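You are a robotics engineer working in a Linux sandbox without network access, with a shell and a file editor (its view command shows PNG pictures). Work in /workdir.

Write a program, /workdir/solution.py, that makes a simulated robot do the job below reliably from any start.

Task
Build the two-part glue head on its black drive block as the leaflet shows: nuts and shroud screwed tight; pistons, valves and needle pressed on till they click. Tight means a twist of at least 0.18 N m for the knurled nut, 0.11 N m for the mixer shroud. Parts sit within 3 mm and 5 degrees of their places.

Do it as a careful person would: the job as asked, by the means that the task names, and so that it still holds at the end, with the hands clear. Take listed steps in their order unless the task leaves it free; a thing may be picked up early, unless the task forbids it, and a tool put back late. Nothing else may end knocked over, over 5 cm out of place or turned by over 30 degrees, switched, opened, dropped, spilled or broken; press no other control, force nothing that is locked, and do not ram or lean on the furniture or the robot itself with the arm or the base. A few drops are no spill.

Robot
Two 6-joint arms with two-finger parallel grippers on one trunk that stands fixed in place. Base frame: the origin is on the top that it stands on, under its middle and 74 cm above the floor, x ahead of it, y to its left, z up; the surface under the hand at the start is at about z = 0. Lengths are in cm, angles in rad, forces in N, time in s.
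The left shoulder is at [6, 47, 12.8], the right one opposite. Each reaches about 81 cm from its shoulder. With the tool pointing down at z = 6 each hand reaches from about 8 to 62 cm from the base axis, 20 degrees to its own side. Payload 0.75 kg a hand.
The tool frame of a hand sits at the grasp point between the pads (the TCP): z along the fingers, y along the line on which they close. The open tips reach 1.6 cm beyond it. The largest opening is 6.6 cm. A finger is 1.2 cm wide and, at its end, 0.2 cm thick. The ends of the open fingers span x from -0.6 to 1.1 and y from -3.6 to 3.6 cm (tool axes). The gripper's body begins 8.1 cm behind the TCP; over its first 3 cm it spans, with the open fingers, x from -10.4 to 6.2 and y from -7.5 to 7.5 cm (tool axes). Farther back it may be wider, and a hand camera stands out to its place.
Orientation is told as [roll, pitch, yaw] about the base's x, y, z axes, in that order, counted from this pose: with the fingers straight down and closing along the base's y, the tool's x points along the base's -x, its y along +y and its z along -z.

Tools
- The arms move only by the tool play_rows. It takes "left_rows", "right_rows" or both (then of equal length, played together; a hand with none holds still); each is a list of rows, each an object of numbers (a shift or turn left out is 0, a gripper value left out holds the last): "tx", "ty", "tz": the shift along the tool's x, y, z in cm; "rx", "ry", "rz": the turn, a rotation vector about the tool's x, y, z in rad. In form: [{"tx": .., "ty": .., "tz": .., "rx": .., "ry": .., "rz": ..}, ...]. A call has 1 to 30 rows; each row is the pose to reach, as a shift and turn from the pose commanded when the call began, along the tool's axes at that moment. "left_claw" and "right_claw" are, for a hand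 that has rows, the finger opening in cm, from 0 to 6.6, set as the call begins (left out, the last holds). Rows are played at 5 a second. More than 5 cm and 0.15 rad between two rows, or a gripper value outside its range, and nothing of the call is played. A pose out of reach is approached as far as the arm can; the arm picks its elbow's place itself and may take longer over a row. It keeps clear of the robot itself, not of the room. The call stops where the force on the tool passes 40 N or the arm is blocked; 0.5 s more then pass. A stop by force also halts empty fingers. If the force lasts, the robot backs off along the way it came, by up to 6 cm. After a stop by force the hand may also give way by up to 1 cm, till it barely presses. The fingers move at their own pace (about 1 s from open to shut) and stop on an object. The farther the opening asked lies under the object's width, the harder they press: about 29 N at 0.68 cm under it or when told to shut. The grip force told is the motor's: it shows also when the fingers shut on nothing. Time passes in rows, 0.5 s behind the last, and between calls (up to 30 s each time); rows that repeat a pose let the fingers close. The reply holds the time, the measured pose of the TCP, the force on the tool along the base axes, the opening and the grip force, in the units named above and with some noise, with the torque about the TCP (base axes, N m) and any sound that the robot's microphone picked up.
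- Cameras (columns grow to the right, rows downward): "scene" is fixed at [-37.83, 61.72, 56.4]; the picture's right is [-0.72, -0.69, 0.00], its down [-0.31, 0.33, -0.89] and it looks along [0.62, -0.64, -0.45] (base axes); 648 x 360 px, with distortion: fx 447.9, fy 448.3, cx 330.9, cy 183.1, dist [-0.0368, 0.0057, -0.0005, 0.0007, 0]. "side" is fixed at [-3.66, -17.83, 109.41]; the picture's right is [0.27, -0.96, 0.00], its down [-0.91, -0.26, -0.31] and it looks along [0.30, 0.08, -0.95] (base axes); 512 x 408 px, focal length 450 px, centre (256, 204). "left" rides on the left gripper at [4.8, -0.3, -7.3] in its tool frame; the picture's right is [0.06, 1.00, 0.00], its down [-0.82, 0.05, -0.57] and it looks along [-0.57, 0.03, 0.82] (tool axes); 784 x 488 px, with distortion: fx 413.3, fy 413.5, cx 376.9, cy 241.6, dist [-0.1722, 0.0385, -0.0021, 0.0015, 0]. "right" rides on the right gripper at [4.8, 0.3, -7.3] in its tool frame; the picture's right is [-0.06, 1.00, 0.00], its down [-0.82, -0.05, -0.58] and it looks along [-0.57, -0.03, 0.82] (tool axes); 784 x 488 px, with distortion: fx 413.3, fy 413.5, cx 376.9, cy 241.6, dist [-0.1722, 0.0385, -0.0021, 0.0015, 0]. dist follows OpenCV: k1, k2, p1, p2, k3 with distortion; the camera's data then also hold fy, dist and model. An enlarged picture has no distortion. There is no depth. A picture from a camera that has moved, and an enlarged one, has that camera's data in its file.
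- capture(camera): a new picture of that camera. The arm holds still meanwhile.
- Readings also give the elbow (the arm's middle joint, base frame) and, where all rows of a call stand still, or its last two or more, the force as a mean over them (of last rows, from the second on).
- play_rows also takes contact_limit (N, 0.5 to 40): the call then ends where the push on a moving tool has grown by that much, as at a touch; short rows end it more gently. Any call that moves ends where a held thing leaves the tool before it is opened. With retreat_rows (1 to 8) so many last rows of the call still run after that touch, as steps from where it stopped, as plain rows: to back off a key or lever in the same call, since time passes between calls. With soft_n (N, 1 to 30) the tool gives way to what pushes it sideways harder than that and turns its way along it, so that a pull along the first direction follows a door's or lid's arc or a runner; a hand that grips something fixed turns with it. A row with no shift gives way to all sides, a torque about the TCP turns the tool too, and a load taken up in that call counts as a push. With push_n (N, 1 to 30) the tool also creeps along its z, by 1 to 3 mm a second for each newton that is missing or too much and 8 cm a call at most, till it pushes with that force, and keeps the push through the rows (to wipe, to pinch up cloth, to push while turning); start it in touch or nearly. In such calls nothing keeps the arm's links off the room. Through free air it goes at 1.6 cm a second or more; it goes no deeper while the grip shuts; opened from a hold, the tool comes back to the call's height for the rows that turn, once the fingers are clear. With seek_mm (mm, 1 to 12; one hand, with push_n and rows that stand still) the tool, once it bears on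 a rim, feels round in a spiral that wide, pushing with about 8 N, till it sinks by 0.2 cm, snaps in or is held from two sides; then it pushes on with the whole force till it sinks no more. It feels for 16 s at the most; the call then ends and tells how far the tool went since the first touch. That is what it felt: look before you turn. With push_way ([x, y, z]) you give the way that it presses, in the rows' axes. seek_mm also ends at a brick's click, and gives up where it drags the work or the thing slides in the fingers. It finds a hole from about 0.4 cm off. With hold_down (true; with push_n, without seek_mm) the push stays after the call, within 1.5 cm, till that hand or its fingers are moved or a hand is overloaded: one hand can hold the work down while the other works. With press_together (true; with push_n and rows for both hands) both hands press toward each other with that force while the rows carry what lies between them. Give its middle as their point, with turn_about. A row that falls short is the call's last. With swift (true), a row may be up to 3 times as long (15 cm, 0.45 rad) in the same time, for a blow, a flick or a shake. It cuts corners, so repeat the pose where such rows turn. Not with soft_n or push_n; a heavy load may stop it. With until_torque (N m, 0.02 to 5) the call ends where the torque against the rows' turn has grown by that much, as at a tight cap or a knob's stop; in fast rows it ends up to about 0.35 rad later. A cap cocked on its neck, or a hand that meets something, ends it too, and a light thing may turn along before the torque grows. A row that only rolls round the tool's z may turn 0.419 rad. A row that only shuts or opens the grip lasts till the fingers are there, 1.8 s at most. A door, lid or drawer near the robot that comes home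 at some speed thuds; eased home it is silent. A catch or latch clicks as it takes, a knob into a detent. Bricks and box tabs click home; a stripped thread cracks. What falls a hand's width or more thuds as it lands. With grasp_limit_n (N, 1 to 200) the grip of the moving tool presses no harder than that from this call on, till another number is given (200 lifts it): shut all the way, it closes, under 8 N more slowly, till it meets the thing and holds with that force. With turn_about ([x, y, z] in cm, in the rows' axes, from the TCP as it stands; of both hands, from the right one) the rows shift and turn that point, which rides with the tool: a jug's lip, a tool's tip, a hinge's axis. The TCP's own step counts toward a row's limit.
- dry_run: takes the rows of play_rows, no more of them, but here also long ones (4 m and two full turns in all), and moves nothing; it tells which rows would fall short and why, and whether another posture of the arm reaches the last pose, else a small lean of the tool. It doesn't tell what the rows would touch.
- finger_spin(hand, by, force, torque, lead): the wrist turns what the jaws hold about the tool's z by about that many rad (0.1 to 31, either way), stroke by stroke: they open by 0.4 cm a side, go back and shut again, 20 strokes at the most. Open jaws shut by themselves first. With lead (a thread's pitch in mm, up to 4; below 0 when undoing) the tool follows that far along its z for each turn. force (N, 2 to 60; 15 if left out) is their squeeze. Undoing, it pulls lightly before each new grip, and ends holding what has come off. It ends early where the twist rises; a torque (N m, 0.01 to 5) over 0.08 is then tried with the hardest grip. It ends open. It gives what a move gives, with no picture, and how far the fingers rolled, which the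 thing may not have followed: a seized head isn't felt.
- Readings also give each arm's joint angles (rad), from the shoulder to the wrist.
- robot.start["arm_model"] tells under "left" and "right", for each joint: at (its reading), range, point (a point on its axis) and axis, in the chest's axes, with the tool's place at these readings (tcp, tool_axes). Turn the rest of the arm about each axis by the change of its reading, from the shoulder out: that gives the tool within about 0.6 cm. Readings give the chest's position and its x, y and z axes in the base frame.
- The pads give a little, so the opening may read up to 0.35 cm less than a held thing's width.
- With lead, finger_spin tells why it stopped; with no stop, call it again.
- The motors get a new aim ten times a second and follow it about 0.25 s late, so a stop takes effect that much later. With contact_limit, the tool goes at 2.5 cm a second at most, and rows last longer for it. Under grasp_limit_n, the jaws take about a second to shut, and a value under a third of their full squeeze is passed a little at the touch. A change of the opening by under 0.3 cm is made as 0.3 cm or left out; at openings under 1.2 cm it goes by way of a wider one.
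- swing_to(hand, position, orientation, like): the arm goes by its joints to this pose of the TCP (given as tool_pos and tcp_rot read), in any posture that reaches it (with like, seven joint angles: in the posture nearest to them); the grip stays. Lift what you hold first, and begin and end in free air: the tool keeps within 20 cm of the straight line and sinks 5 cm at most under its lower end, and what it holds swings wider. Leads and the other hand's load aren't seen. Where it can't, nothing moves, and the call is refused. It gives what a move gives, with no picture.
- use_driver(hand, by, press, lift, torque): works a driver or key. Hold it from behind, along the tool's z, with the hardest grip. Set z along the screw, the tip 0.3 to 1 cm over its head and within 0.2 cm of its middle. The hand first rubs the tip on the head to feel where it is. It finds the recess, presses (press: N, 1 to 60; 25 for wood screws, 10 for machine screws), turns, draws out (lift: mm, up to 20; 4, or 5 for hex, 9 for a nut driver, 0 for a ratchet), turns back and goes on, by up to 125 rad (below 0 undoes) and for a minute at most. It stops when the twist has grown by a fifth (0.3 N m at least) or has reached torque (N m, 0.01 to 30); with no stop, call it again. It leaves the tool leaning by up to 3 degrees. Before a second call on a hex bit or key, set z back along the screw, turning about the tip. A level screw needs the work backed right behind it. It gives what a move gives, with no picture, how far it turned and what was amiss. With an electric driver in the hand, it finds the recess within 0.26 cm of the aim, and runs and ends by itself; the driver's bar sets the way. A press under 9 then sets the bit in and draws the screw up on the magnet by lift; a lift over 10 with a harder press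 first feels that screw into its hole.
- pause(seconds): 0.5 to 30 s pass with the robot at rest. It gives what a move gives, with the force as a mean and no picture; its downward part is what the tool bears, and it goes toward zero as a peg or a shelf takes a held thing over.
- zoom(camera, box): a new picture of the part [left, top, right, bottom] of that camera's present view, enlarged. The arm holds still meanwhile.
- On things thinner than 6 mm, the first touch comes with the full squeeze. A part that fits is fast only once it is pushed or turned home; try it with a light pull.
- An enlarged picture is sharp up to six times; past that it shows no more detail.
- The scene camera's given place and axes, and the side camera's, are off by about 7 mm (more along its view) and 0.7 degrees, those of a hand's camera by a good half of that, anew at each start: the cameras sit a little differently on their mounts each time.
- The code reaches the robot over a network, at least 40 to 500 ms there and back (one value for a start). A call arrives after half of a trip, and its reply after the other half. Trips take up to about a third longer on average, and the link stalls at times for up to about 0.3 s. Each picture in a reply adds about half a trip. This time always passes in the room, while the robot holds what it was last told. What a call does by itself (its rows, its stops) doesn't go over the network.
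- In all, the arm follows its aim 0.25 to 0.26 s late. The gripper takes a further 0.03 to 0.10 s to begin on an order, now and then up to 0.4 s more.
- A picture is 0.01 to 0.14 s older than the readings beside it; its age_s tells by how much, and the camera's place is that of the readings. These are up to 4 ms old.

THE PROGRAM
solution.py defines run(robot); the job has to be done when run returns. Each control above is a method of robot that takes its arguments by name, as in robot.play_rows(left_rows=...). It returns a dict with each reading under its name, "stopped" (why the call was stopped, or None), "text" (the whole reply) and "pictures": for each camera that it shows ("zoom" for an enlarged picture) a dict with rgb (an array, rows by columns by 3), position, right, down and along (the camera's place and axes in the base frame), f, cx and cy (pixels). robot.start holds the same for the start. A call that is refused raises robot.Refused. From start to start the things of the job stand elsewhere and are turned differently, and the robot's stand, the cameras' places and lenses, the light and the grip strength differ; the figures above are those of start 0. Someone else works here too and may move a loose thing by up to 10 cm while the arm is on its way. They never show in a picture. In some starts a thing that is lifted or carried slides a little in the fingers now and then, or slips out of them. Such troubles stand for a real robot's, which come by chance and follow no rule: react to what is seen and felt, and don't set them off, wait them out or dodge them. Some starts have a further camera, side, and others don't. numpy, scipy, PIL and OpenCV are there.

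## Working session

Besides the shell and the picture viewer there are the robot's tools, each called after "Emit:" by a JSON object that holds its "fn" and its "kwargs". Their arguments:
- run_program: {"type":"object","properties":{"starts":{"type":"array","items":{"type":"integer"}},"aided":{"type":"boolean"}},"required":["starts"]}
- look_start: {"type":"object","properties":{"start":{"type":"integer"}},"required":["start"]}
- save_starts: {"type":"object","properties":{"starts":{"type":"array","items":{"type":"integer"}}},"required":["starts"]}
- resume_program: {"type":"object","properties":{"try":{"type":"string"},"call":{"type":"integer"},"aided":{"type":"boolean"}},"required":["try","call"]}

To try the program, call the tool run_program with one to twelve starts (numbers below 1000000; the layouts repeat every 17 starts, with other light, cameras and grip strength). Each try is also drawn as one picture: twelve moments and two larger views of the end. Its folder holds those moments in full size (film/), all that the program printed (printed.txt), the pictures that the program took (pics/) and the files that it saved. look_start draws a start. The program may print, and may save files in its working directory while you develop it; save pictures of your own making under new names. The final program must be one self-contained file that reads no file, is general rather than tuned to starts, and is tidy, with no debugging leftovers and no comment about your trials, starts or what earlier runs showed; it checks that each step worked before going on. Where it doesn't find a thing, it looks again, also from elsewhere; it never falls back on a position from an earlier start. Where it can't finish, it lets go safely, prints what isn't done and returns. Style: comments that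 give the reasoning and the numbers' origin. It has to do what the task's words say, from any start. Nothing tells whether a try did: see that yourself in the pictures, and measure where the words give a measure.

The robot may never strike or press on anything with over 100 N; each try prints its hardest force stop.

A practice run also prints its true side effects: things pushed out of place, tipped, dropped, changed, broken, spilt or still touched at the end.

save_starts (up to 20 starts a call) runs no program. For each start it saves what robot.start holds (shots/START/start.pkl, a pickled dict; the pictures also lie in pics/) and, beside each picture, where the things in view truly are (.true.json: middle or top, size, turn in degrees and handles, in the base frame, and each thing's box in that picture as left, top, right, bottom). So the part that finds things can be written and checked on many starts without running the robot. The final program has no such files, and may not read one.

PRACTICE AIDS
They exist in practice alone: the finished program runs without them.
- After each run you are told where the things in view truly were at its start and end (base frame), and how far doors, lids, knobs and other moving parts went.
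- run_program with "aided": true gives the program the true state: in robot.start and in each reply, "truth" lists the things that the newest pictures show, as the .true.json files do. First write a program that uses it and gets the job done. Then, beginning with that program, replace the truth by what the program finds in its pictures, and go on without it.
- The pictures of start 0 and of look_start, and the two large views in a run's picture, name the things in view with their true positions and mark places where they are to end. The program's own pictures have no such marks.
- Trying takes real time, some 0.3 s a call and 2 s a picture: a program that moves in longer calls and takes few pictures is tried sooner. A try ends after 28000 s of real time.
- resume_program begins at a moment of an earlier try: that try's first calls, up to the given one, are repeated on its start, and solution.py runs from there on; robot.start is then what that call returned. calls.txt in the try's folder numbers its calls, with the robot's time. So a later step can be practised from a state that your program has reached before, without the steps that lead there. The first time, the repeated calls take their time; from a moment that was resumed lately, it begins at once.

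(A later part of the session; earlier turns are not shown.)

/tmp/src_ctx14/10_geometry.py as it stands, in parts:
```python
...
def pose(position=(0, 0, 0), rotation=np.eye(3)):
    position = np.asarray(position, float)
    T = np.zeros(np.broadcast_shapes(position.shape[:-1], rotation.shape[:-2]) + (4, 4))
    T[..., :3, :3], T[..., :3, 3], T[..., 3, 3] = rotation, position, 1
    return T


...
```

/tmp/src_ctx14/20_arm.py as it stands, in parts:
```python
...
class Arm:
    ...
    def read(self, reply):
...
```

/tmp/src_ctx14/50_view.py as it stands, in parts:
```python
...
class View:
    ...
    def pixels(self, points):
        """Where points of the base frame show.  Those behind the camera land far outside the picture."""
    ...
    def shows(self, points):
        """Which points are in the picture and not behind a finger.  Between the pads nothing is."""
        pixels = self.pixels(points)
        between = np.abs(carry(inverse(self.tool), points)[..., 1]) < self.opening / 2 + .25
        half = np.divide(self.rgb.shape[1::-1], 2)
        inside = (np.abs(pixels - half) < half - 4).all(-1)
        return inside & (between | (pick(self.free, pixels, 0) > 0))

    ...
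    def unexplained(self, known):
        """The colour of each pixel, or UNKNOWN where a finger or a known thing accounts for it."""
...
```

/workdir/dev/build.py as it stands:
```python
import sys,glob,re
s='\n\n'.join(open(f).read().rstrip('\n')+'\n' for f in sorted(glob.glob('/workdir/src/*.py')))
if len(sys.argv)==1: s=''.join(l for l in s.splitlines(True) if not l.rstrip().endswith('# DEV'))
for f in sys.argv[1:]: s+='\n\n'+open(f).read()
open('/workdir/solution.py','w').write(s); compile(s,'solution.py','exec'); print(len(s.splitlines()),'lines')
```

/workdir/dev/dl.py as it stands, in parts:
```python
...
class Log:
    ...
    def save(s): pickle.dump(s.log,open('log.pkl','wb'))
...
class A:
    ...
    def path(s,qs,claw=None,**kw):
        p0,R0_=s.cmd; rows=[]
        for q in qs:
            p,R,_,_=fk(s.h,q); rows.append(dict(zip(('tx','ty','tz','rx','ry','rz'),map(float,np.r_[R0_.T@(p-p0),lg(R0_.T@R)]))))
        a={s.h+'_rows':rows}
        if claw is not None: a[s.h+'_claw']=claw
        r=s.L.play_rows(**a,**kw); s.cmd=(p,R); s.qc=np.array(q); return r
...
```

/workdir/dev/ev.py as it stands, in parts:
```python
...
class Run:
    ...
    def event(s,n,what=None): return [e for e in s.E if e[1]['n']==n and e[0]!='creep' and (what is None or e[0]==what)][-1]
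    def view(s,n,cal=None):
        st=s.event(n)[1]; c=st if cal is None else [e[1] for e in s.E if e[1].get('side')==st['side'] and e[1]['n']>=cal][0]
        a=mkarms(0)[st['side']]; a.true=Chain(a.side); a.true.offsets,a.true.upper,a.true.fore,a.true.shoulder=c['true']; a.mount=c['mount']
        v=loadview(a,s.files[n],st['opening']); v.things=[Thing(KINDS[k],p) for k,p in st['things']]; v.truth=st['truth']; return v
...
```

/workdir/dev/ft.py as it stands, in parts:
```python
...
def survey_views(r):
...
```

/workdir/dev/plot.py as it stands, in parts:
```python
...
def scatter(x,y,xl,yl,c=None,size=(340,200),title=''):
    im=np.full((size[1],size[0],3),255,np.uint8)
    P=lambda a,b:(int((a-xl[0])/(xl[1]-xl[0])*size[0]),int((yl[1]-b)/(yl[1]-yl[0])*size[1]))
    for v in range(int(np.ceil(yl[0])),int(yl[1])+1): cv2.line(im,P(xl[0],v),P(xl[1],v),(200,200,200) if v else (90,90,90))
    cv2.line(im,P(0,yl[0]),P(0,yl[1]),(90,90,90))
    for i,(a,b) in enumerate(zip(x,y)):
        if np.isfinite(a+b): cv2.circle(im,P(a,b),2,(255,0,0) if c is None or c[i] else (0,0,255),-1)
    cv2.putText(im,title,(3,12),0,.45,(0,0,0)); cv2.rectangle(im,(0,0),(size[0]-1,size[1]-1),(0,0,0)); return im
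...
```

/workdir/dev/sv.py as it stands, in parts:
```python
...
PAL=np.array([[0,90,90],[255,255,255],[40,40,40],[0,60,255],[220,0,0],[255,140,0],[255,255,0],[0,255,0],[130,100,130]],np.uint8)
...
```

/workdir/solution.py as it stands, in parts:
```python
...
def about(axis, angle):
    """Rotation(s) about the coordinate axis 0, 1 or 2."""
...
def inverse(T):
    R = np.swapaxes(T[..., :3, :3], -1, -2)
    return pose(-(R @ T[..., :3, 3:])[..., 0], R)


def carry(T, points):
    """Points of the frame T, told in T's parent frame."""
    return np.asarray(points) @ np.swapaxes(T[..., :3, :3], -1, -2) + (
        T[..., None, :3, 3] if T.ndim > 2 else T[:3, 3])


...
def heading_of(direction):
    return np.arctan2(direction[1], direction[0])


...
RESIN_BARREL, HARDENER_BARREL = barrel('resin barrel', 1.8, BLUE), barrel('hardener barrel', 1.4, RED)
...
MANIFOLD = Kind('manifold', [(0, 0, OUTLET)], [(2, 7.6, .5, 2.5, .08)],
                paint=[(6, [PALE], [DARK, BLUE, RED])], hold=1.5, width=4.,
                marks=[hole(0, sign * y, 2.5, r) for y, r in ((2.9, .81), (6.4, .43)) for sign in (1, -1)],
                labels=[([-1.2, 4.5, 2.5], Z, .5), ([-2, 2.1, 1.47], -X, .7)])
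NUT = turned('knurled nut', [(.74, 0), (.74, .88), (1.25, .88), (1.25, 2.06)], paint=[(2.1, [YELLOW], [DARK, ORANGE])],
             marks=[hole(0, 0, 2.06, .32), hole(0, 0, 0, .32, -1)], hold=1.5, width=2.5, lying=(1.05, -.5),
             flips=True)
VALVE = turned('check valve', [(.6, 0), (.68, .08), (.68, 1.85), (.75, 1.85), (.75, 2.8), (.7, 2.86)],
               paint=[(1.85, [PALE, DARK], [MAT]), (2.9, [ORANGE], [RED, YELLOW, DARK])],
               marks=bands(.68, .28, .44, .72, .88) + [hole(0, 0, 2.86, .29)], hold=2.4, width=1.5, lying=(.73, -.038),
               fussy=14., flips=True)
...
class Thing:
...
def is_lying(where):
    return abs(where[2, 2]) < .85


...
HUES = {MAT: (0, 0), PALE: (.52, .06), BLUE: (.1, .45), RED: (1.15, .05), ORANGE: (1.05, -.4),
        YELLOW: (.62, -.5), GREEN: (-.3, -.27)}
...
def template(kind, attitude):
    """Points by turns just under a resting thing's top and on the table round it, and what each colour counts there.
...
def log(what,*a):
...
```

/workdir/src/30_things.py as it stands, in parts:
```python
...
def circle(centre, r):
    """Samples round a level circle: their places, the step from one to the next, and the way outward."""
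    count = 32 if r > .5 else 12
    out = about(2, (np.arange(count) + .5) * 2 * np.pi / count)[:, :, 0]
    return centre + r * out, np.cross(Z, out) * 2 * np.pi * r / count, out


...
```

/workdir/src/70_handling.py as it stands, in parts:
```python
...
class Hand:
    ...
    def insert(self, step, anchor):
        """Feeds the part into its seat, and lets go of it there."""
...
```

```bash
cd /workdir && sed -n 60,199p src/56_find.py; grep "find check" runs/044_start114/log.txt | cut -c1-160; cat dev/ft.py
```

```text
def guesses(kind, attitude, views, colours, known, count, raised=False, table=0., back=WORK_BACK):
    """The resting poses that fit the colours best, no two alike: on the table, or raised on a known thing."""
    rest, points, _ = template(kind, attitude)
    step, hold = max(.3, .06 * kind.radius), carry(rest, Z * kind.hold)
    cells = np.mgrid[back:52:step, -52:52:step, :1].reshape(3, -1).T
    cells[:, 2] = floor_under(cells, known)
    cells = cells[cells[:, 2] > 0 if raised else cells[:, 2] == 0] + Z * table
    # Only where the hold shows about its own colour in most views is it worth trying the whole template.
    own = kind.coat(kind.hold)[0]
    votes = np.zeros(len(cells))
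    for view, image in zip(views, colours):
        size = int(max(kind.width, .5) * .6 * view.focal[0] / view.pose[2, 3]) | 1
        vote = np.where(cv2.dilate(np.isin(image, own).astype(np.uint8), np.ones((size, size))), 2, image == UNKNOWN)
        votes += pick(vote.astype(np.uint8), view.pixels((cells + hold).astype(np.float32)), 1) - 1.
    cells = cells[np.argsort(-votes)[:min((votes > 0).sum(), 4000)]]
    cells = cells[Room(known).distance(cells + hold) > 0]
    turns = min(int(5 * np.hypot(*points[:, :2].T).max() / step), 72) if is_lying(rest) or kind.boxes else 1
    if not len(cells):
        return []
    places = pose(cells[:, None], about(2, np.arange(turns) * 2 * np.pi / turns)).reshape(-1, 4, 4).astype(np.float32)
    for tried, kept in (12, 8000), (32, 1000), (64, 1000):   # more and more points on fewer and fewer places
        scores = np.concatenate([colour_scores(kind, attitude, part, views, colours, tried)
                                 for part in np.array_split(places, 1 + len(places) * tried // 100000)])
        best = np.argsort(-scores)[:kept]
        places, scores = places[best], scores[best]
    scores, found = scores * (scores > .55 * scores.max()), []
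    while scores.max() > 0 and len(found) < count:
        found.append(places[scores.argmax()] @ rest)
        apart = np.linalg.norm(carry(places, points[:12]) - carry(places[scores.argmax()], points[:12]), axis=2).max(1)
        # Places near a guess count for less, or the corner of a bin of the same colour would use up all guesses.
        scores = scores * np.select([apart < .6 + .2 * kind.radius, apart < 8], [0, .75], 1)
    return found


def lettering(thing, views):
    """From 1 if the views show the blue A and the red B where the pose has them, to -1 if swapped."""
    votes = [0]
    for view in views:
        for points, normal, sign in thing.kind.labels:
            points = carry(thing.pose, points)
            if unit(view.pose[:3, 3] - points[0]) @ thing.pose[:3, :3] @ normal > .25:
                seen = pick(view.unexplained([]), view.pixels(points), UNKNOWN)
                votes += list(sign * ((seen == BLUE) * 1. - (seen == RED))[seen != UNKNOWN])
    return np.mean(votes)


def ends_swapped(piston, view):
    """Whether a close view shows a piston to be the other way round.  Its lower end has a dark bore."""
    upward = unit(view.pose[:3, 3] - piston.middle) @ piston.pose[:3, 2]
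    rings = [circle(Z * piston.kind.height * (upward > 0), share * piston.kind.width)[0] for share in (.06, .32)]
    middle, face = (np.median(pick(view.rgb[..., 1], view.pixels(carry(piston.pose, ring)), 0)) for ring in rings)
    return abs(upward) > .3 and (middle < .85 * face) == (upward > 0)


def settle(thing, views, known, doubt=.3):
    """Fits a thing that rests on something, and is known to about `doubt` cm."""
    kind = thing.kind
    heading = min(1.5 * doubt / kind.radius, .3)
    if is_lying(thing.pose) and kind is not LEAFLET:   # it may lie with one end on something
        frame = pose(thing.middle, about(2, heading_of(thing.pose[:3, 2])))
        return Fit(thing, views, frame, [doubt, doubt, .12, 1e-3, .05, heading], known)
    play = [doubt, doubt, .04, .002, .002, heading if kind.boxes else 1e-3]
    return Fit(thing, views, pose(thing.middle), play, known)


def end_for_end(kind, where):
    """The pose of a resting part that is the other way round.  A needle's tip hardly shows, so its hub stays put."""
    if is_lying(where):
        return swung(where, Z * (kind.hold if kind is NEEDLE else kind.height / 2), np.pi)
    return where @ pose(Z * kind.height, about(0, np.pi))


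def examine(part, view, known):
    """Fits a resting part in a close view, which may show it to be the other way round than it seemed from afar."""
    fit = settle(part, [view], known, .25)
    if part.kind in PISTONS:
        if ends_swapped(Thing(part.kind, fit.pose), view):
            log('FLIPPED')  # DEV
            fit.pose = end_for_end(part.kind, fit.pose)
    elif part.kind.flips or is_lying(part.pose):
        other = settle(Thing(part.kind, end_for_end(part.kind, part.pose)), [view], known, .25)
        if other.quality > fit.quality + .08:
            log('FLIPPED', fit.quality, other.quality)  # DEV
            fit = other
    if fit.quality < GOOD_FIT:   # it may lean on something
        leaning = Fit(Thing(part.kind, fit.pose), [view], pose(part.middle), [.3, .3, .3, .2, .2, .2], known, 128)
        if leaning.quality > max(GOOD_FIT + .05, fit.quality + .1):
            log('LEANING', fit.quality, leaning.quality)  # DEV
            fit = leaning
    return fit


def likeness(thing, attitude, views, colours, raised):
    """How well the colours on a resting thing and round it fit the views: the worse of the two, up to 1.

    Round a thing that is raised on another there is no mat to be seen.
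    """
    rest, points, counts = template(thing.kind, attitude)
    axis = 2 if is_lying(rest) else 0
    R = about(2, heading_of(thing.pose[:3, axis]) - heading_of(rest[:3, axis]))
    points = thing.middle + (points - Thing(thing.kind, rest).middle) @ R.T
    to_thing, total, known = inverse(thing.pose), np.zeros(2), np.zeros(2)
    for view, image in zip(views, colours):
        seen = pick(image, view.pixels(points), UNKNOWN)
        seen[1::2][thing.kind.hides(carry(to_thing, view.pose[:3, 3]), carry(to_thing, points[1::2]))] = UNKNOWN
        total += counts[np.arange(len(points)), seen].reshape(-1, 2).sum(0)
        known += (seen != UNKNOWN).reshape(-1, 2).sum(0)
    return ((total + [0, 6.4 * raised]) / (known + [6, 2 + 6 * raised])).min()


def own_colour(thing, views, others):
    """The share of an upright thing's top that shows its own colour, as far as nothing hides it."""
    rest, points, counts = template(thing.kind, STANDING)
    points, votes = carry(thing.pose @ inverse(rest), points[::2]), [0]
    for view in views:
        seen = pick(view.unexplained([]), view.pixels(points), UNKNOWN)
        for other in others:
            seen[other.kind.hides(*(carry(inverse(other.pose), at) for at in (view.pose[:3, 3], points)))] = UNKNOWN
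        votes += list((counts[::2][np.arange(len(points)), seen] == 1)[seen != UNKNOWN])
    return np.mean(votes)


def find(kind, views, known, attitudes=(STANDING, LYING), back=WORK_BACK):
    """Fits of the places at which a thing of this kind may be, each with a score, the best first."""
    colours, fits = [view.unexplained(known) for view in views], []
    for attitude, raised in itertools.product(attitudes, (False, True)):
        places = guesses(kind, attitude, views, colours, known, 2 if raised else 5, raised, back=back)
        if places and is_lying(places[0]) and kind.width:   # colours may not tell a part's ends apart
            places.append(end_for_end(kind, places[0]))
        for where in places:
            fit = settle(Thing(kind, where), views, known, .15 + .04 * kind.radius)
            found = Thing(kind, fit.pose)
            if Room(known).distance(found.middle) < -.3:   # the fit has slid onto a thing that is known
                continue
            fit.colour = likeness(found, attitude, views, colours, raised)
            fit.score = .5 * (fit.colour + lettering(found, views)) + fit.quality - .08 * (attitude == UPSIDE_DOWN)
            fits.append(fit)
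    return sorted(fits, key=lambda fit: -fit.score)
59 find check valve [31.65 -6.26] z0.0 c0.74 q0.62 s0.99; [31.65 -6.26] z0.0 c0.74 q0.61 s0.98
59 find check valve [ 11.66 -22.71] z0.1 c0.47 q0.53 s0.77; [ 11.65 -22.69] z0.1 c0.48 q0.52 s0.76
62 find check valve [ 11.64 -22.72] z0.1 c0.45 q0.49 s0.71; [ 11.64 -22.72] z0.1 c0.46 q0.48 s0.71
65 find check valve [ 11.66 -22.74] z0.1 c0.44 q0.51 s0.73; [ 11.66 -22.73] z0.1 c0.45 q0.50 s0.73
67 find check valve [ 11.65 -22.74] z0.1 c0.45 q0.52 s0.74; [ 11.66 -22.75] z0.1 c0.44 q0.52 s0.74
69 find check valve [ 11.65 -22.74] z0.1 c0.45 q0.52 s0.74; [ 11.66 -22.75] z0.1 c0.44 q0.52 s0.74
71 find check valve [ 11.67 -22.75] z0.1 c0.44 q0.50 s0.72; [ 11.67 -22.76] z0.1 c0.43 q0.50 s0.72
73 find check valve [ 11.67 -22.75] z0.1 c0.44 q0.50 s0.72; [ 11.67 -22.76] z0.1 c0.43 q0.50 s0.72
76 find check valve [ 11.66 -22.75] z0.1 c0.45 q0.51 s0.73; [ 11.67 -22.75] z0.1 c0.45 q0.50 s0.73
79 find check valve [ 11.66 -22.75] z0.1 c0.45 q0.51 s0.73; [ 11.67 -22.75] z0.1 c0.45 q0.50 s0.73
82 find check valve [ 11.66 -22.75] z0.1 c0.45 q0.51 s0.73; [ 11.67 -22.75] z0.1 c0.45 q0.50 s0.73
85 find check valve [ 11.66 -22.75] z0.1 c0.45 q0.51 s0.73; [ 11.67 -22.75] z0.1 c0.45 q0.50 s0.73
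88 find check valve [ 11.67 -22.76] z0.1 c0.47 q0.51 s0.75; [ 11.67 -22.75] z0.1 c0.48 q0.51 s0.75
91 find check valve [ 11.67 -22.76] z0.1 c0.47 q0.51 s0.75; [ 11.67 -22.75] z0.1 c0.48 q0.51 s0.75
94 find check valve [ 11.67 -22.76] z0.1 c0.47 q0.51 s0.75; [ 11.67 -22.75] z0.1 c0.48 q0.51 s0.75
"""offline finder test on the survey views of finished runs: ft.py 'PAT' [kind]"""
from ev import *
def survey_views(r):
    pics=[e for e in r.E if e[0]=='picture']
    first=[e for e in r.E if e[0]=='before'][0][1]['n'] if any(e[0]=='before' for e in r.E) else pics[-1][1]['n']
    V=[]
    for e in pics:
        n=e[1]['n']
        if n>=first: break
        try: v=r.view(n,cal=first)
        except IndexError: v=r.view(n,cal=[p[1]['n'] for p in pics if p[1]['side']==e[1]['side']][-1])
        v.n=n; V.append(v)
    things=r.view(first).things
    T={}
    for v in V:
        for o in v.truth: T[(o['name'],tuple(round(x) for x in o['centre']))]=o
    return V,things,list(T.values())
if __name__=='__main__':
  for d in sorted(sum((glob.glob('/workdir/runs/'+p) for p in sys.argv[1].split()),[])):
    r=Run(os.path.basename(d)); V,things,T=survey_views(r)
    block=[t for t in things if t.kind is BLOCK][0]; A=align(block)
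    V=[v for v in V if v.pose[2,3]>31.5][:16]
    for t in things:
        if t.kind is LEAFLET: t.margin=1.
    out=[]
    for k in TO_FIND[2:]:
        if len(sys.argv)>2 and sys.argv[2] not in k.name or k.name in[o[0] for o in out]: continue
        known=[t for t in things if t.kind not in TO_FIND[TO_FIND.index(k):]]
        true=[carry(A,o['centre']) for o in T if o['name']==k.name]
        fits=find(k,V,known)
        ok=[min(np.linalg.norm(Thing(k,f.pose).middle-c) for c in true)<.6 for f in fits]
        good=[max([f.score for f in fits if np.linalg.norm(Thing(k,f.pose).middle-c)<.6],default=0) for c in true]
        far=[f.score for f in fits if min(np.linalg.norm(Thing(k,f.pose).middle-c) for c in true)>1.5]
        out.append((k.name,min(good),max(far,default=0)))
    print(d[-11:],len(V),' '.join('%s %.2f/%.2f%s'%(n.split()[-1][:4] if 'pist' not in n else n[:3],g,b,'!'*int(g<max(b+.1,.75))) for n,g,b in out),flush=True)
```

```bash
cd /workdir && python3 dev/build.py exp/dev.py && cat > /tmp/g.py <<'EOF'
import sys; sys.path.insert(0,'/workdir/dev')
from ev import *
r=Run('044_start114'); ims=[]; P=np.array([11.66,-22.75,.7])
ns=[e[1]['n'] for e in r.E if e[0]=='picture' and e[1]['n']<=65]
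last={e[1]['side']:e[1]['n'] for e in r.E if e[0]=='picture'}
for n in ns:
    v=r.view(n,cal=last[r.event(n)[1]['side']]); c=v.pixels(P)
    if not v.shows(P[None])[0] or not(40<c[0]<740 and 40<c[1]<440): continue
    x,y=c.astype(int); w=int(60*25/np.linalg.norm(v.pose[:3,3]-P)); w=min(w,x,y,487-y,783-x)
    col=PAL[v.unexplained([])]
    ims.append(np.concatenate([cv2.resize(a[y-w:y+w,x-w:x+w],(240,240),interpolation=cv2.INTER_NEAREST) for a in(v.raw,col)],0)); print(n,v.arm.side,np.linalg.norm(v.pose[:3,3]-P),[o for o in v.truth if 'valve' in o['name'] and o['centre'][1]<-15][:1] if n==62 else '')
Image.fromarray(np.concatenate(ims[-6:],1)).save('/tmp/a.png')
EOF
OMP_NUM_THREADS=1 python3 /tmp/g.py
```

```text
2260 lines
7 left 46.10859963532699 
11 left 45.78607595549386 
50 right 31.185317003931853 
52 right 37.45903241028859 
56 right 28.44706839433821 
59 left 56.98674842919857 
62 right 30.725375088618037 [{'name': 'check valve', 'centre': [11.8, -22.8, 0.7], 'size': [1.5, 1.5, 2.9], 'yaw': -151.0, 'tilt': 88, 'foot_top_z': [-0.1, 1.6]}]
65 left 52.84775799019961 
```

View /tmp/a.png

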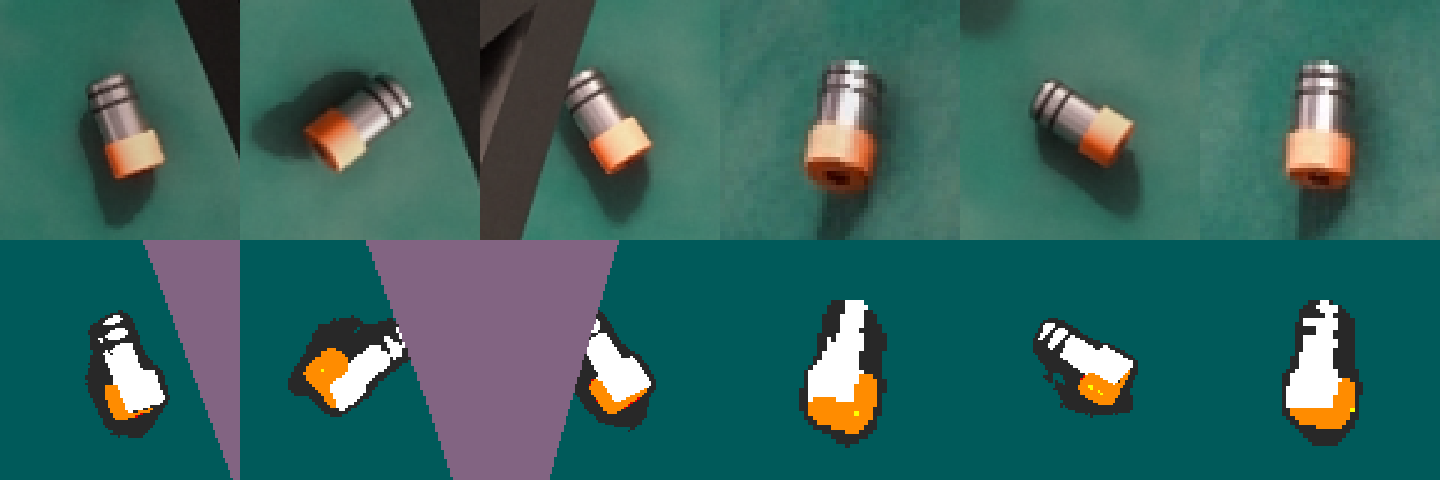

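```bash
cd /workdir/dev && (OMP_NUM_THREADS=1 timeout 560 python3 ft.py '044* 036*' > /tmp/ft1.txt 2>&1 & OMP_NUM_THREADS=1 timeout 560 python3 ft.py '041* 035*' > /tmp/ft2.txt 2>&1; wait); cat /tmp/ft1.txt /tmp/ft2.txt | cut -c1-200
```

```text
036_start60 14 mani 1.54/0.79 barr 1.11/0.62 barr 1.14/0.36 nut 1.15/0.54 valv 1.03/0.32 shro 0.96/0.62 lar 1.13/0.45 tube 1.10/0.22 sma 1.16/0.32 need 1.13/0.00
036_start68 15 mani 1.48/0.76 barr 1.10/0.59 barr 1.12/0.38 nut 1.16/0.50 valv 0.95/0.29 shro 0.99/0.51 lar 0.98/0.54 tube 1.03/0.51 sma 1.13/0.27 need 1.04/0.30
036_start69 14 mani 1.33/0.39 barr 1.02/0.53 barr 1.09/0.32 nut 1.10/0.35 valv 0.98/0.33 shro 0.95/0.52 lar 1.06/0.63 tube 1.08/0.38 sma 1.10/0.12 need 1.05/0.00
036_start71 14 mani 1.49/0.62 barr 1.06/0.61 barr 1.14/0.39 nut 1.18/0.53 valv 0.94/0.27 shro 0.90/0.51 lar 1.06/0.47 tube 0.98/0.38 sma 1.09/0.06 need 1.05/0.00
036_start72 14 mani 1.37/0.81 barr 1.05/0.71 barr 1.09/0.35 nut 1.14/0.49 valv 0.85/0.28 shro 0.91/0.41 lar 1.06/0.56 tube 1.11/0.83 sma 1.13/0.09 need 1.03/0.11
036_start73 14 mani 1.30/0.70 barr 1.03/0.58 barr 1.06/0.48 nut 1.05/0.41 valv 0.89/-0.01 shro 0.88/0.49 lar 0.94/0.46 tube 1.11/0.61 sma 1.06/0.34 need 1.07/0.06
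036_start74 14 mani 1.42/0.41 barr 0.99/0.67 barr 1.15/0.40 nut 1.18/0.46 valv 0.98/0.00 shro 0.93/0.52 lar 1.01/0.48 tube 1.06/0.41 sma 1.08/0.21 need 1.04/-0.13
036_start75 15 mani 1.48/0.75 barr 1.02/0.68 barr 1.14/0.58 nut 1.14/0.49 valv 1.00/0.32 shro 1.01/0.51 lar 1.08/0.53 tube 1.07/0.67 sma 1.03/0.20 need 1.07/0.30
036_start76 14 mani 1.44/0.73 barr 1.06/0.61 barr 1.14/0.72 nut 1.06/0.48 valv 1.01/0.29 shro 0.92/0.19 lar 1.04/0.45 tube 1.14/0.63 sma 1.14/0.18 need 1.07/0.30
036_start77 14 mani 1.40/0.72 barr 1.03/0.74 barr 1.08/0.46 nut 1.09/0.44 valv 1.00/0.56 shro 0.92/0.58 lar 1.02/0.44 tube 1.09/0.36 sma 1.04/0.24 need 1.13/0.00
036_start78 15 mani 1.36/0.73 barr 1.02/0.55 barr 1.04/0.34 nut 1.06/0.43 valv 0.93/0.40 shro 0.84/0.50 lar 1.02/0.53 tube 1.03/0.56 sma 1.04/0.31 need 1.03/0.16
036_start79 14 mani 1.54/0.81 barr 1.07/0.72 barr 1.13/0.57 nut 1.23/0.47 valv 0.94/0.00 shro 0.97/0.45 lar 1.10/0.47 tube 0.91/0.69 sma 1.14/0.39 need 1.14/0.28
44_start104 13 mani 1.46/0.82 barr 1.10/0.74 barr 1.12/0.44 nut 1.13/0.44 valv 0.98/0.51 shro 0.91/0.48 lar 1.12/0.58 tube 1.15/0.89 sma 1.13/0.14 need 1.13/0.00
44_start105 16 mani 1.33/0.79 barr 1.04/0.55 barr 1.17/0.41 nut 1.24/0.59 valv 0.99/0.22 shro 0.97/0.54 lar 1.09/0.60 tube 1.03/0.45 sma 1.14/0.22 need 1.15/0.19
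44_start106 14 mani 1.36/0.79 barr 1.04/0.67 barr 1.13/0.39 nut 1.12/0.44 valv 0.95/0.34 shro 1.02/0.42 lar 1.09/0.58 tube 1.12/0.84 sma 1.17/0.64 need 1.14/0.13
44_start107 14 mani 1.41/0.74 barr 1.07/0.65 barr 1.16/0.43 nut 1.10/0.42 valv 0.90/-0.00 shro 0.98/0.53 lar 0.97/0.48 tube 1.11/0.65 sma 1.14/0.28 need 1.11/-0.00
44_start108 14 mani 1.24/0.28 barr 1.01/0.73 barr 1.07/0.53 nut 1.07/0.48 valv 0.88/0.26 shro 0.86/0.53 lar 0.97/0.45 tube 0.94/0.33 sma 0.97/0.12 need 0.97/0.32
44_start109 14 mani 1.51/0.79 barr 1.02/0.62 barr 1.13/0.51 nut 1.12/0.43 valv 0.98/0.31 shro 1.01/0.53 lar 1.10/0.55 tube 1.10/0.56 sma 1.11/0.19 need 1.11/0.20
44_start110 14 mani 1.44/0.77 barr 1.09/0.62 barr 1.16/0.74 nut 1.08/0.48 valv 1.00/0.32 shro 0.95/0.33 lar 1.11/0.43 tube 1.19/0.58 sma 1.11/0.36 need 1.04/0.09
44_start111 15 mani 1.20/0.59 barr 1.02/0.56 barr 1.07/0.50 nut 0.98/0.44 valv 0.92/0.48 shro 0.84/0.55 lar 1.07/0.52 tube 1.05/0.29 sma 0.97/0.29 need 1.07/-0.13
44_start112 14 mani 1.31/0.79 barr 1.01/0.55 barr 1.06/0.34 nut 1.13/0.44 valv 0.99/0.08 shro 0.88/0.59 lar 1.02/0.60 tube 1.06/0.57 sma 1.06/0.32 need 1.08/0.35
44_start113 14 mani 1.47/0.78 barr 1.10/0.75 barr 1.16/0.58 nut 1.23/0.45 valv 0.92/0.00 shro 0.97/0.42 lar 1.10/0.51 tube 0.89/0.43 sma 1.18/0.30 need 1.17/0.33
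44_start114 16 mani 1.25/0.76 barr 1.02/0.51 barr 1.09/0.46 nut 1.05/0.45 valv 0.00/-0.12! shro 1.05/0.22 lar 1.03/0.49 tube 1.02/0.39 sma 1.04/0.87 need 0.97/0.16
44_start115 13 mani 1.19/0.69 barr 1.08/0.55 barr 1.10/0.35 nut 1.07/0.40 valv 0.94/0.56 shro 0.96/0.56 lar 1.11/0.57 tube 1.13/0.50 sma 1.16/0.17 need 1.04/0.12
035_start53 15 mani 1.58/0.64 barr 1.08/0.72 barr 1.09/0.36 nut 1.14/0.54 valv 1.05/0.26 shro 0.88/0.45 lar 1.06/0.48 tube 1.11/0.22 sma 1.11/0.07 need 1.11/0.00
035_start58 14 mani 1.48/0.76 barr 1.05/0.64 barr 1.18/0.58 nut 1.11/0.43 valv 0.94/0.00 shro 1.00/0.60 lar 1.14/0.52 tube 1.12/0.44 sma 1.12/0.33 need 1.11/0.60
035_start59 14 mani 1.07/0.66 barr 1.00/0.60 barr 0.99/0.24 nut 0.94/0.44 valv 0.87/0.27 shro 0.83/0.26 lar 0.98/0.44 tube 1.02/0.50 sma 1.06/0.04 need 1.02/0.17
035_start60 16 mani 1.43/0.77 barr 1.07/0.67 barr 1.16/0.41 nut 1.07/0.43 valv 1.02/0.35 shro 1.01/0.64 lar 1.02/0.44 tube 1.15/0.42 sma 1.14/0.82 need 1.10/0.00
035_start61 14 mani 1.52/0.79 barr 1.10/0.48 barr 1.13/0.38 nut 1.20/0.41 valv 1.03/0.29 shro 0.91/0.54 lar 1.11/0.45 tube 1.12/0.34 sma 1.09/0.23 need 1.09/0.00
035_start62 14 mani 1.44/0.79 barr 0.99/0.58 barr 1.05/0.47 nut 1.10/0.44 valv 0.83/0.00 shro 0.88/0.35 lar 0.99/0.43 tube 0.89/0.62 sma 1.08/0.48 need 1.04/0.50
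035_start63 14 mani 1.36/0.75 barr 1.03/0.53 barr 1.03/0.32 nut 1.11/0.52 valv 0.96/0.27 shro 0.90/0.29 lar 1.11/0.49 tube 1.10/0.30 sma 1.06/0.11 need 0.99/0.00
035_start64 14 mani 1.38/0.72 barr 1.09/0.57 barr 1.10/0.38 nut 1.11/0.58 valv 1.00/0.37 shro 0.96/0.56 lar 1.09/0.63 tube 1.15/0.54 sma 1.14/0.09 need 1.15/0.12
035_start65 15 mani 1.50/0.71 barr 1.05/0.56 barr 1.13/0.56 nut 1.06/0.55 valv 1.01/0.34 shro 0.94/0.62 lar 1.07/0.74 tube 1.10/0.73 sma 1.05/0.64 need 1.06/0.00
035_start66 14 mani 1.49/0.82 barr 1.06/0.58 barr 1.12/0.33 nut 1.17/0.36 valv 0.92/0.23 shro 0.96/0.36 lar 1.07/0.52 tube 1.16/0.44 sma 1.15/0.21 need 1.07/0.07
035_start67 16 mani 1.30/0.61 barr 1.06/0.58 barr 1.10/0.31 nut 1.19/0.46 valv 1.00/-0.02 shro 0.87/0.35 lar 1.05/0.55 tube 1.08/0.27 sma 1.16/0.51 need 1.10/0.14
035_start70 15 mani 1.30/0.66 barr 1.01/0.64 barr 1.06/0.37 nut 1.10/0.42 valv 0.95/0.35 shro 0.84/0.50 lar 1.04/0.47 tube 1.07/0.22 sma 1.03/0.32 need 1.10/0.43
41_start100 15 mani 1.34/0.74 barr 1.03/0.51 barr 1.06/0.38 nut 1.12/0.55 valv 0.89/0.27 shro 0.80/0.39 lar 1.04/0.56 tube 1.09/0.48 sma 1.09/0.25 need 1.00/0.13
41_start101 14 mani 1.34/0.79 barr 1.05/0.58 barr 1.06/0.42 nut 1.18/0.63 valv 0.94/0.35 shro 0.86/0.50 lar 0.96/0.62 tube 1.07/0.42 sma 1.16/0.55 need 1.13/0.32
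41_start102 15 mani 1.48/0.67 barr 1.09/0.62 barr 1.14/0.44 nut 1.19/0.49 valv 1.00/0.08 shro 0.97/0.49 lar 1.06/0.65 tube 1.07/0.85 sma 1.13/0.36 need 0.98/0.23
41_start103 15 mani 1.47/0.71 barr 1.00/0.58 barr 1.02/0.29 nut 1.13/0.36 valv 0.89/0.24 shro 0.94/0.41 lar 1.05/0.59 tube 0.99/0.49 sma 1.02/0.15 need 1.05/0.35
041_start92 14 mani 1.47/0.76 barr 1.03/0.71 barr 1.16/0.60 nut 1.12/0.49 valv 1.00/0.25 shro 1.07/0.47 lar 1.10/0.53 tube 1.11/0.30 sma 1.04/0.11 need 1.10/0.22
041_start93 13 mani 1.47/0.81 barr 1.08/0.58 barr 1.14/0.71 nut 1.09/0.51 valv 1.03/0.00 shro 0.91/0.32 lar 1.12/0.45 tube 1.17/0.55 sma 1.12/0.22 need 1.15/0.18
041_start94 14 mani 1.47/0.77 barr 1.14/0.66 barr 1.18/0.31 nut 1.14/0.51 valv 0.94/0.33 shro 0.96/0.56 lar 1.11/0.43 tube 1.10/0.34 sma 1.11/0.26 need 1.12/0.01
041_start95 15 mani 1.34/0.73 barr 1.03/0.50 barr 1.04/0.31 nut 1.02/0.37 valv 0.89/0.28 shro 0.80/0.49 lar 1.03/0.45 tube 1.03/0.56 sma 1.07/0.18 need 1.02/0.12
041_start96 14 mani 1.54/0.72 barr 1.03/0.66 barr 1.18/0.54 nut 1.22/0.39 valv 0.93/0.25 shro 1.06/0.40 lar 1.07/0.44 tube 0.91/0.48 sma 1.13/0.47 need 1.13/0.24
041_start97 14 mani 1.40/0.74 barr 1.04/0.51 barr 1.16/0.49 nut 1.17/0.48 valv 1.03/0.18 shro 1.01/0.33 lar 1.08/0.49 tube 1.11/0.70 sma 1.16/0.21 need 1.05/0.28
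041_start98 13 mani 1.28/0.75 barr 1.09/0.54 barr 1.08/0.33 nut 1.06/0.45 valv 0.95/0.59 shro 0.96/0.51 lar 1.14/0.57 tube 1.10/0.54 sma 1.09/0.14 need 1.05/0.15
041_start99 15 mani 1.42/0.70 barr 1.03/0.77 barr 1.16/0.52 nut 1.09/0.57 valv 1.03/0.00 shro 1.00/0.59 lar 0.95/0.75 tube 1.13/0.65 sma 1.03/0.61 need 1.05/-0.08
```

```bash
cd /workdir && cat > /tmp/g.py <<'EOF'
import sys; sys.path.insert(0,'/workdir/dev')
from ev import *
import solution
import matplotlib; matplotlib.use('Agg'); import matplotlib.pyplot as plt
from ft import survey_views
fig,ax=plt.subplots(2,3,figsize=(18,11))
for a,name in zip(ax.ravel(),('044_start114','035_start62','036_start72','044_start108','041_start100','041_start97')):
    r=Run(name); V,things,T=survey_views(r); P={}
    for v in V[:40]:
        light=np.log(v.rgb+np.float32(10)); R,g,b=(some:=light[::5,::5].reshape(-1,3)).T
        light-=np.median(np.r_[some[(g-R>.2)&(np.abs(g-b-.08)<.25)],np.log([[60.,100,93]]*100)],axis=0)
        red,blue=light[...,0]-light[...,1],light[...,2]-light[...,1]; red*=.52/np.clip(np.median(red[v.free==0]),.48,.9)
        for t in things:
            if t.kind not in(VALVE,NUT,LARGE_PISTON,MANIFOLD,HARDENER_BARREL): continue
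            att=int(is_lying(t.pose)); rest,pts,cnt=template(t.kind,att); pts=pts[::2]; loc=carry(inverse(rest),pts)
            if t.kind is VALVE: pts=pts[loc[:,2]>2]
            ax_=2 if att else 0; Rr=about(2,heading_of(t.pose[:3,ax_])-heading_of(rest[:3,ax_])); W=t.middle+(pts-Thing(t.kind,rest).middle)@Rr.T
            W=W[v.shows(W)]
            if not len(W): continue
            x,y=v.pixels(W).round().astype(int).T; P.setdefault(t.kind.name,[]).append(np.c_[red[y,x],blue[y,x],v.rgb[y,x].max(1)])
    for (k,p),c in zip(sorted(P.items()),('orange','red','y','gray','k')):
        p=np.concatenate(p); h=p[:,2]>215; a.scatter(p[~h,0],p[~h,1],s=3,c=c); a.scatter(p[h,0],p[h,1],s=14,c=c,marker='x',lw=.6)
    for u,w in HUES.values(): a.plot(u,w,'bo')
    a.set_xlim(-.2,1.6); a.set_ylim(-.9,.4); a.set_title(name)
plt.tight_layout(); plt.savefig('/tmp/a.png',dpi=75)
EOF
OMP_NUM_THREADS=1 python3 /tmp/g.py; sed -n 1,32p src/75_screwing.py
```

```text
# ---------------------------------------------------------------- pressing and screwing what sits on its seat

STROKE = 5.5                      # rad: nearly the whole range of the last joint
TIPS = np.array([.25, 0, 1.6])    # the middle of the shut fingers' ends


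def upright_hand(cell, part, height, point, opening, rolls):
    """The arm and tool pose that bring a point of the tool to a height on a part, as upright as reach allows.

    The hand has room there at each of these angles of the last joint, and stands at the first.
    """
    choices, spot, room = [], carry(part.pose, Z * height), cell.room(part)
    for arm, lean in itertools.product(cell.arms, (0, .05, .1, .15, .2, .26, .33)):
        tools = pose(spot, about(2, np.arange(0, 6.28, .4)) @ about(1, lean) @ TOOL_DOWN) @ pose(-Z * point[2])
        q = arm.solve(np.array([shifted(tools, Z * up) for up in (0, 4)]))
        q[..., 5] = 0
        for spare, posture in zip(joint_room(q).min(0), q[0]):
            if spare > 0:
                awkward = max(1 - spare / .08, 0) + 2 * max(1.1 - posture[2], 0)
                choices.append((20 * lean + awkward + part.troubles * .5 * CHANCE.random(), arm, posture))
    for _, arm, posture in sorted(choices, key=lambda choice: choice[0]):
        sweep = posture + np.outer(np.multiply(rolls, arm.chain.mirror), np.eye(6)[5])
        if room.clearance(arm, sweep, opening).min() > 0:
            return arm, arm.tool(sweep[0]) @ pose(-point * [1, 1, 0])
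    raise Trouble('no hand gets at it from above')


def on_seat(cell, part, views, doubt=.3):
    """Fits a part on its seat, where it can't be far off sideways but may stand too high.  None if it isn't there."""
    others = cell.known(part)
    fit = Fit(part, views, pose(part.pose[:3, 3]), [.08, .08, doubt, .03, .03, 1e-3], others, starts=48)
    # On a bare seat up to a third of its edges seem to be there, and up to 0.7 of its colour.Traceback (most recent call last):
  File "/tmp/g.py", line 4, in <module>
    import matplotlib; matplotlib.use('Agg'); import matplotlib.pyplot as plt
    ^^^^^^^^^^^^^^^^^
ModuleNotFoundError: No module named 'matplotlib'
```

View /tmp/a.png

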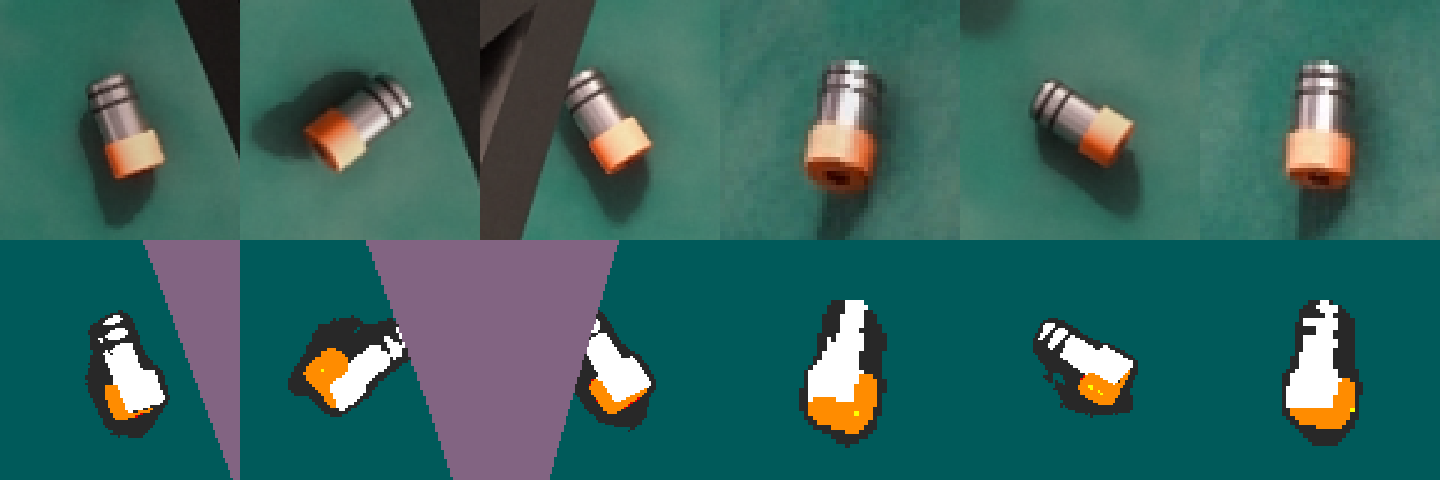

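```bash
cd /workdir && python3 - <<'EOF'
s=open('/tmp/g.py').read()
s=s.replace("import matplotlib; matplotlib.use('Agg'); import matplotlib.pyplot as plt\n","")
s=s.replace("fig,ax=plt.subplots(2,3,figsize=(18,11))\n","ax=[np.full((390,480,3),200,np.uint8) for _ in range(6)]\npx=lambda u,w:(int((u+.1)*300),int((.4-w)*300))\n").replace("ax.ravel()","ax")
s=s[:s.index("    for (k,p),c in zip")]+'''    for (k,p),c in zip(sorted(P.items()),((255,110,0),(220,0,0),(160,160,0),(255,255,255),(0,0,0))):
        for u,w,m in np.concatenate(p): cv2.circle(a,px(u,w),3 if m>215 else 1,c,1 if m>215 else -1)
    for u,w in HUES.values(): cv2.circle(a,px(u,w),5,(0,0,255),-1)
    cv2.putText(a,name,(5,15),0,.5,(0,0,0))
Image.fromarray(np.concatenate([np.concatenate(ax[:3],1),np.concatenate(ax[3:],1)])).save('/tmp/hues.png')
'''
open('/tmp/g.py','w').write(s)
EOF
OMP_NUM_THREADS=1 python3 /tmp/g.py && echo drawn; sed -n 32,36p src/75_screwing.py; grep -c NOZZLE src/70_handling.py
```

```text
drawn
    # On a bare seat up to a third of its edges seem to be there, and up to 0.7 of its colour.
    fit.colour = own_colour(Thing(part.kind, fit.pose), views, others)
    log('seated', part, fit, views[-1])  # DEV
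    return fit if fit.quality > .5 and fit.colour > .33 or fit.quality + fit.colour > 1.08 else None

1
```

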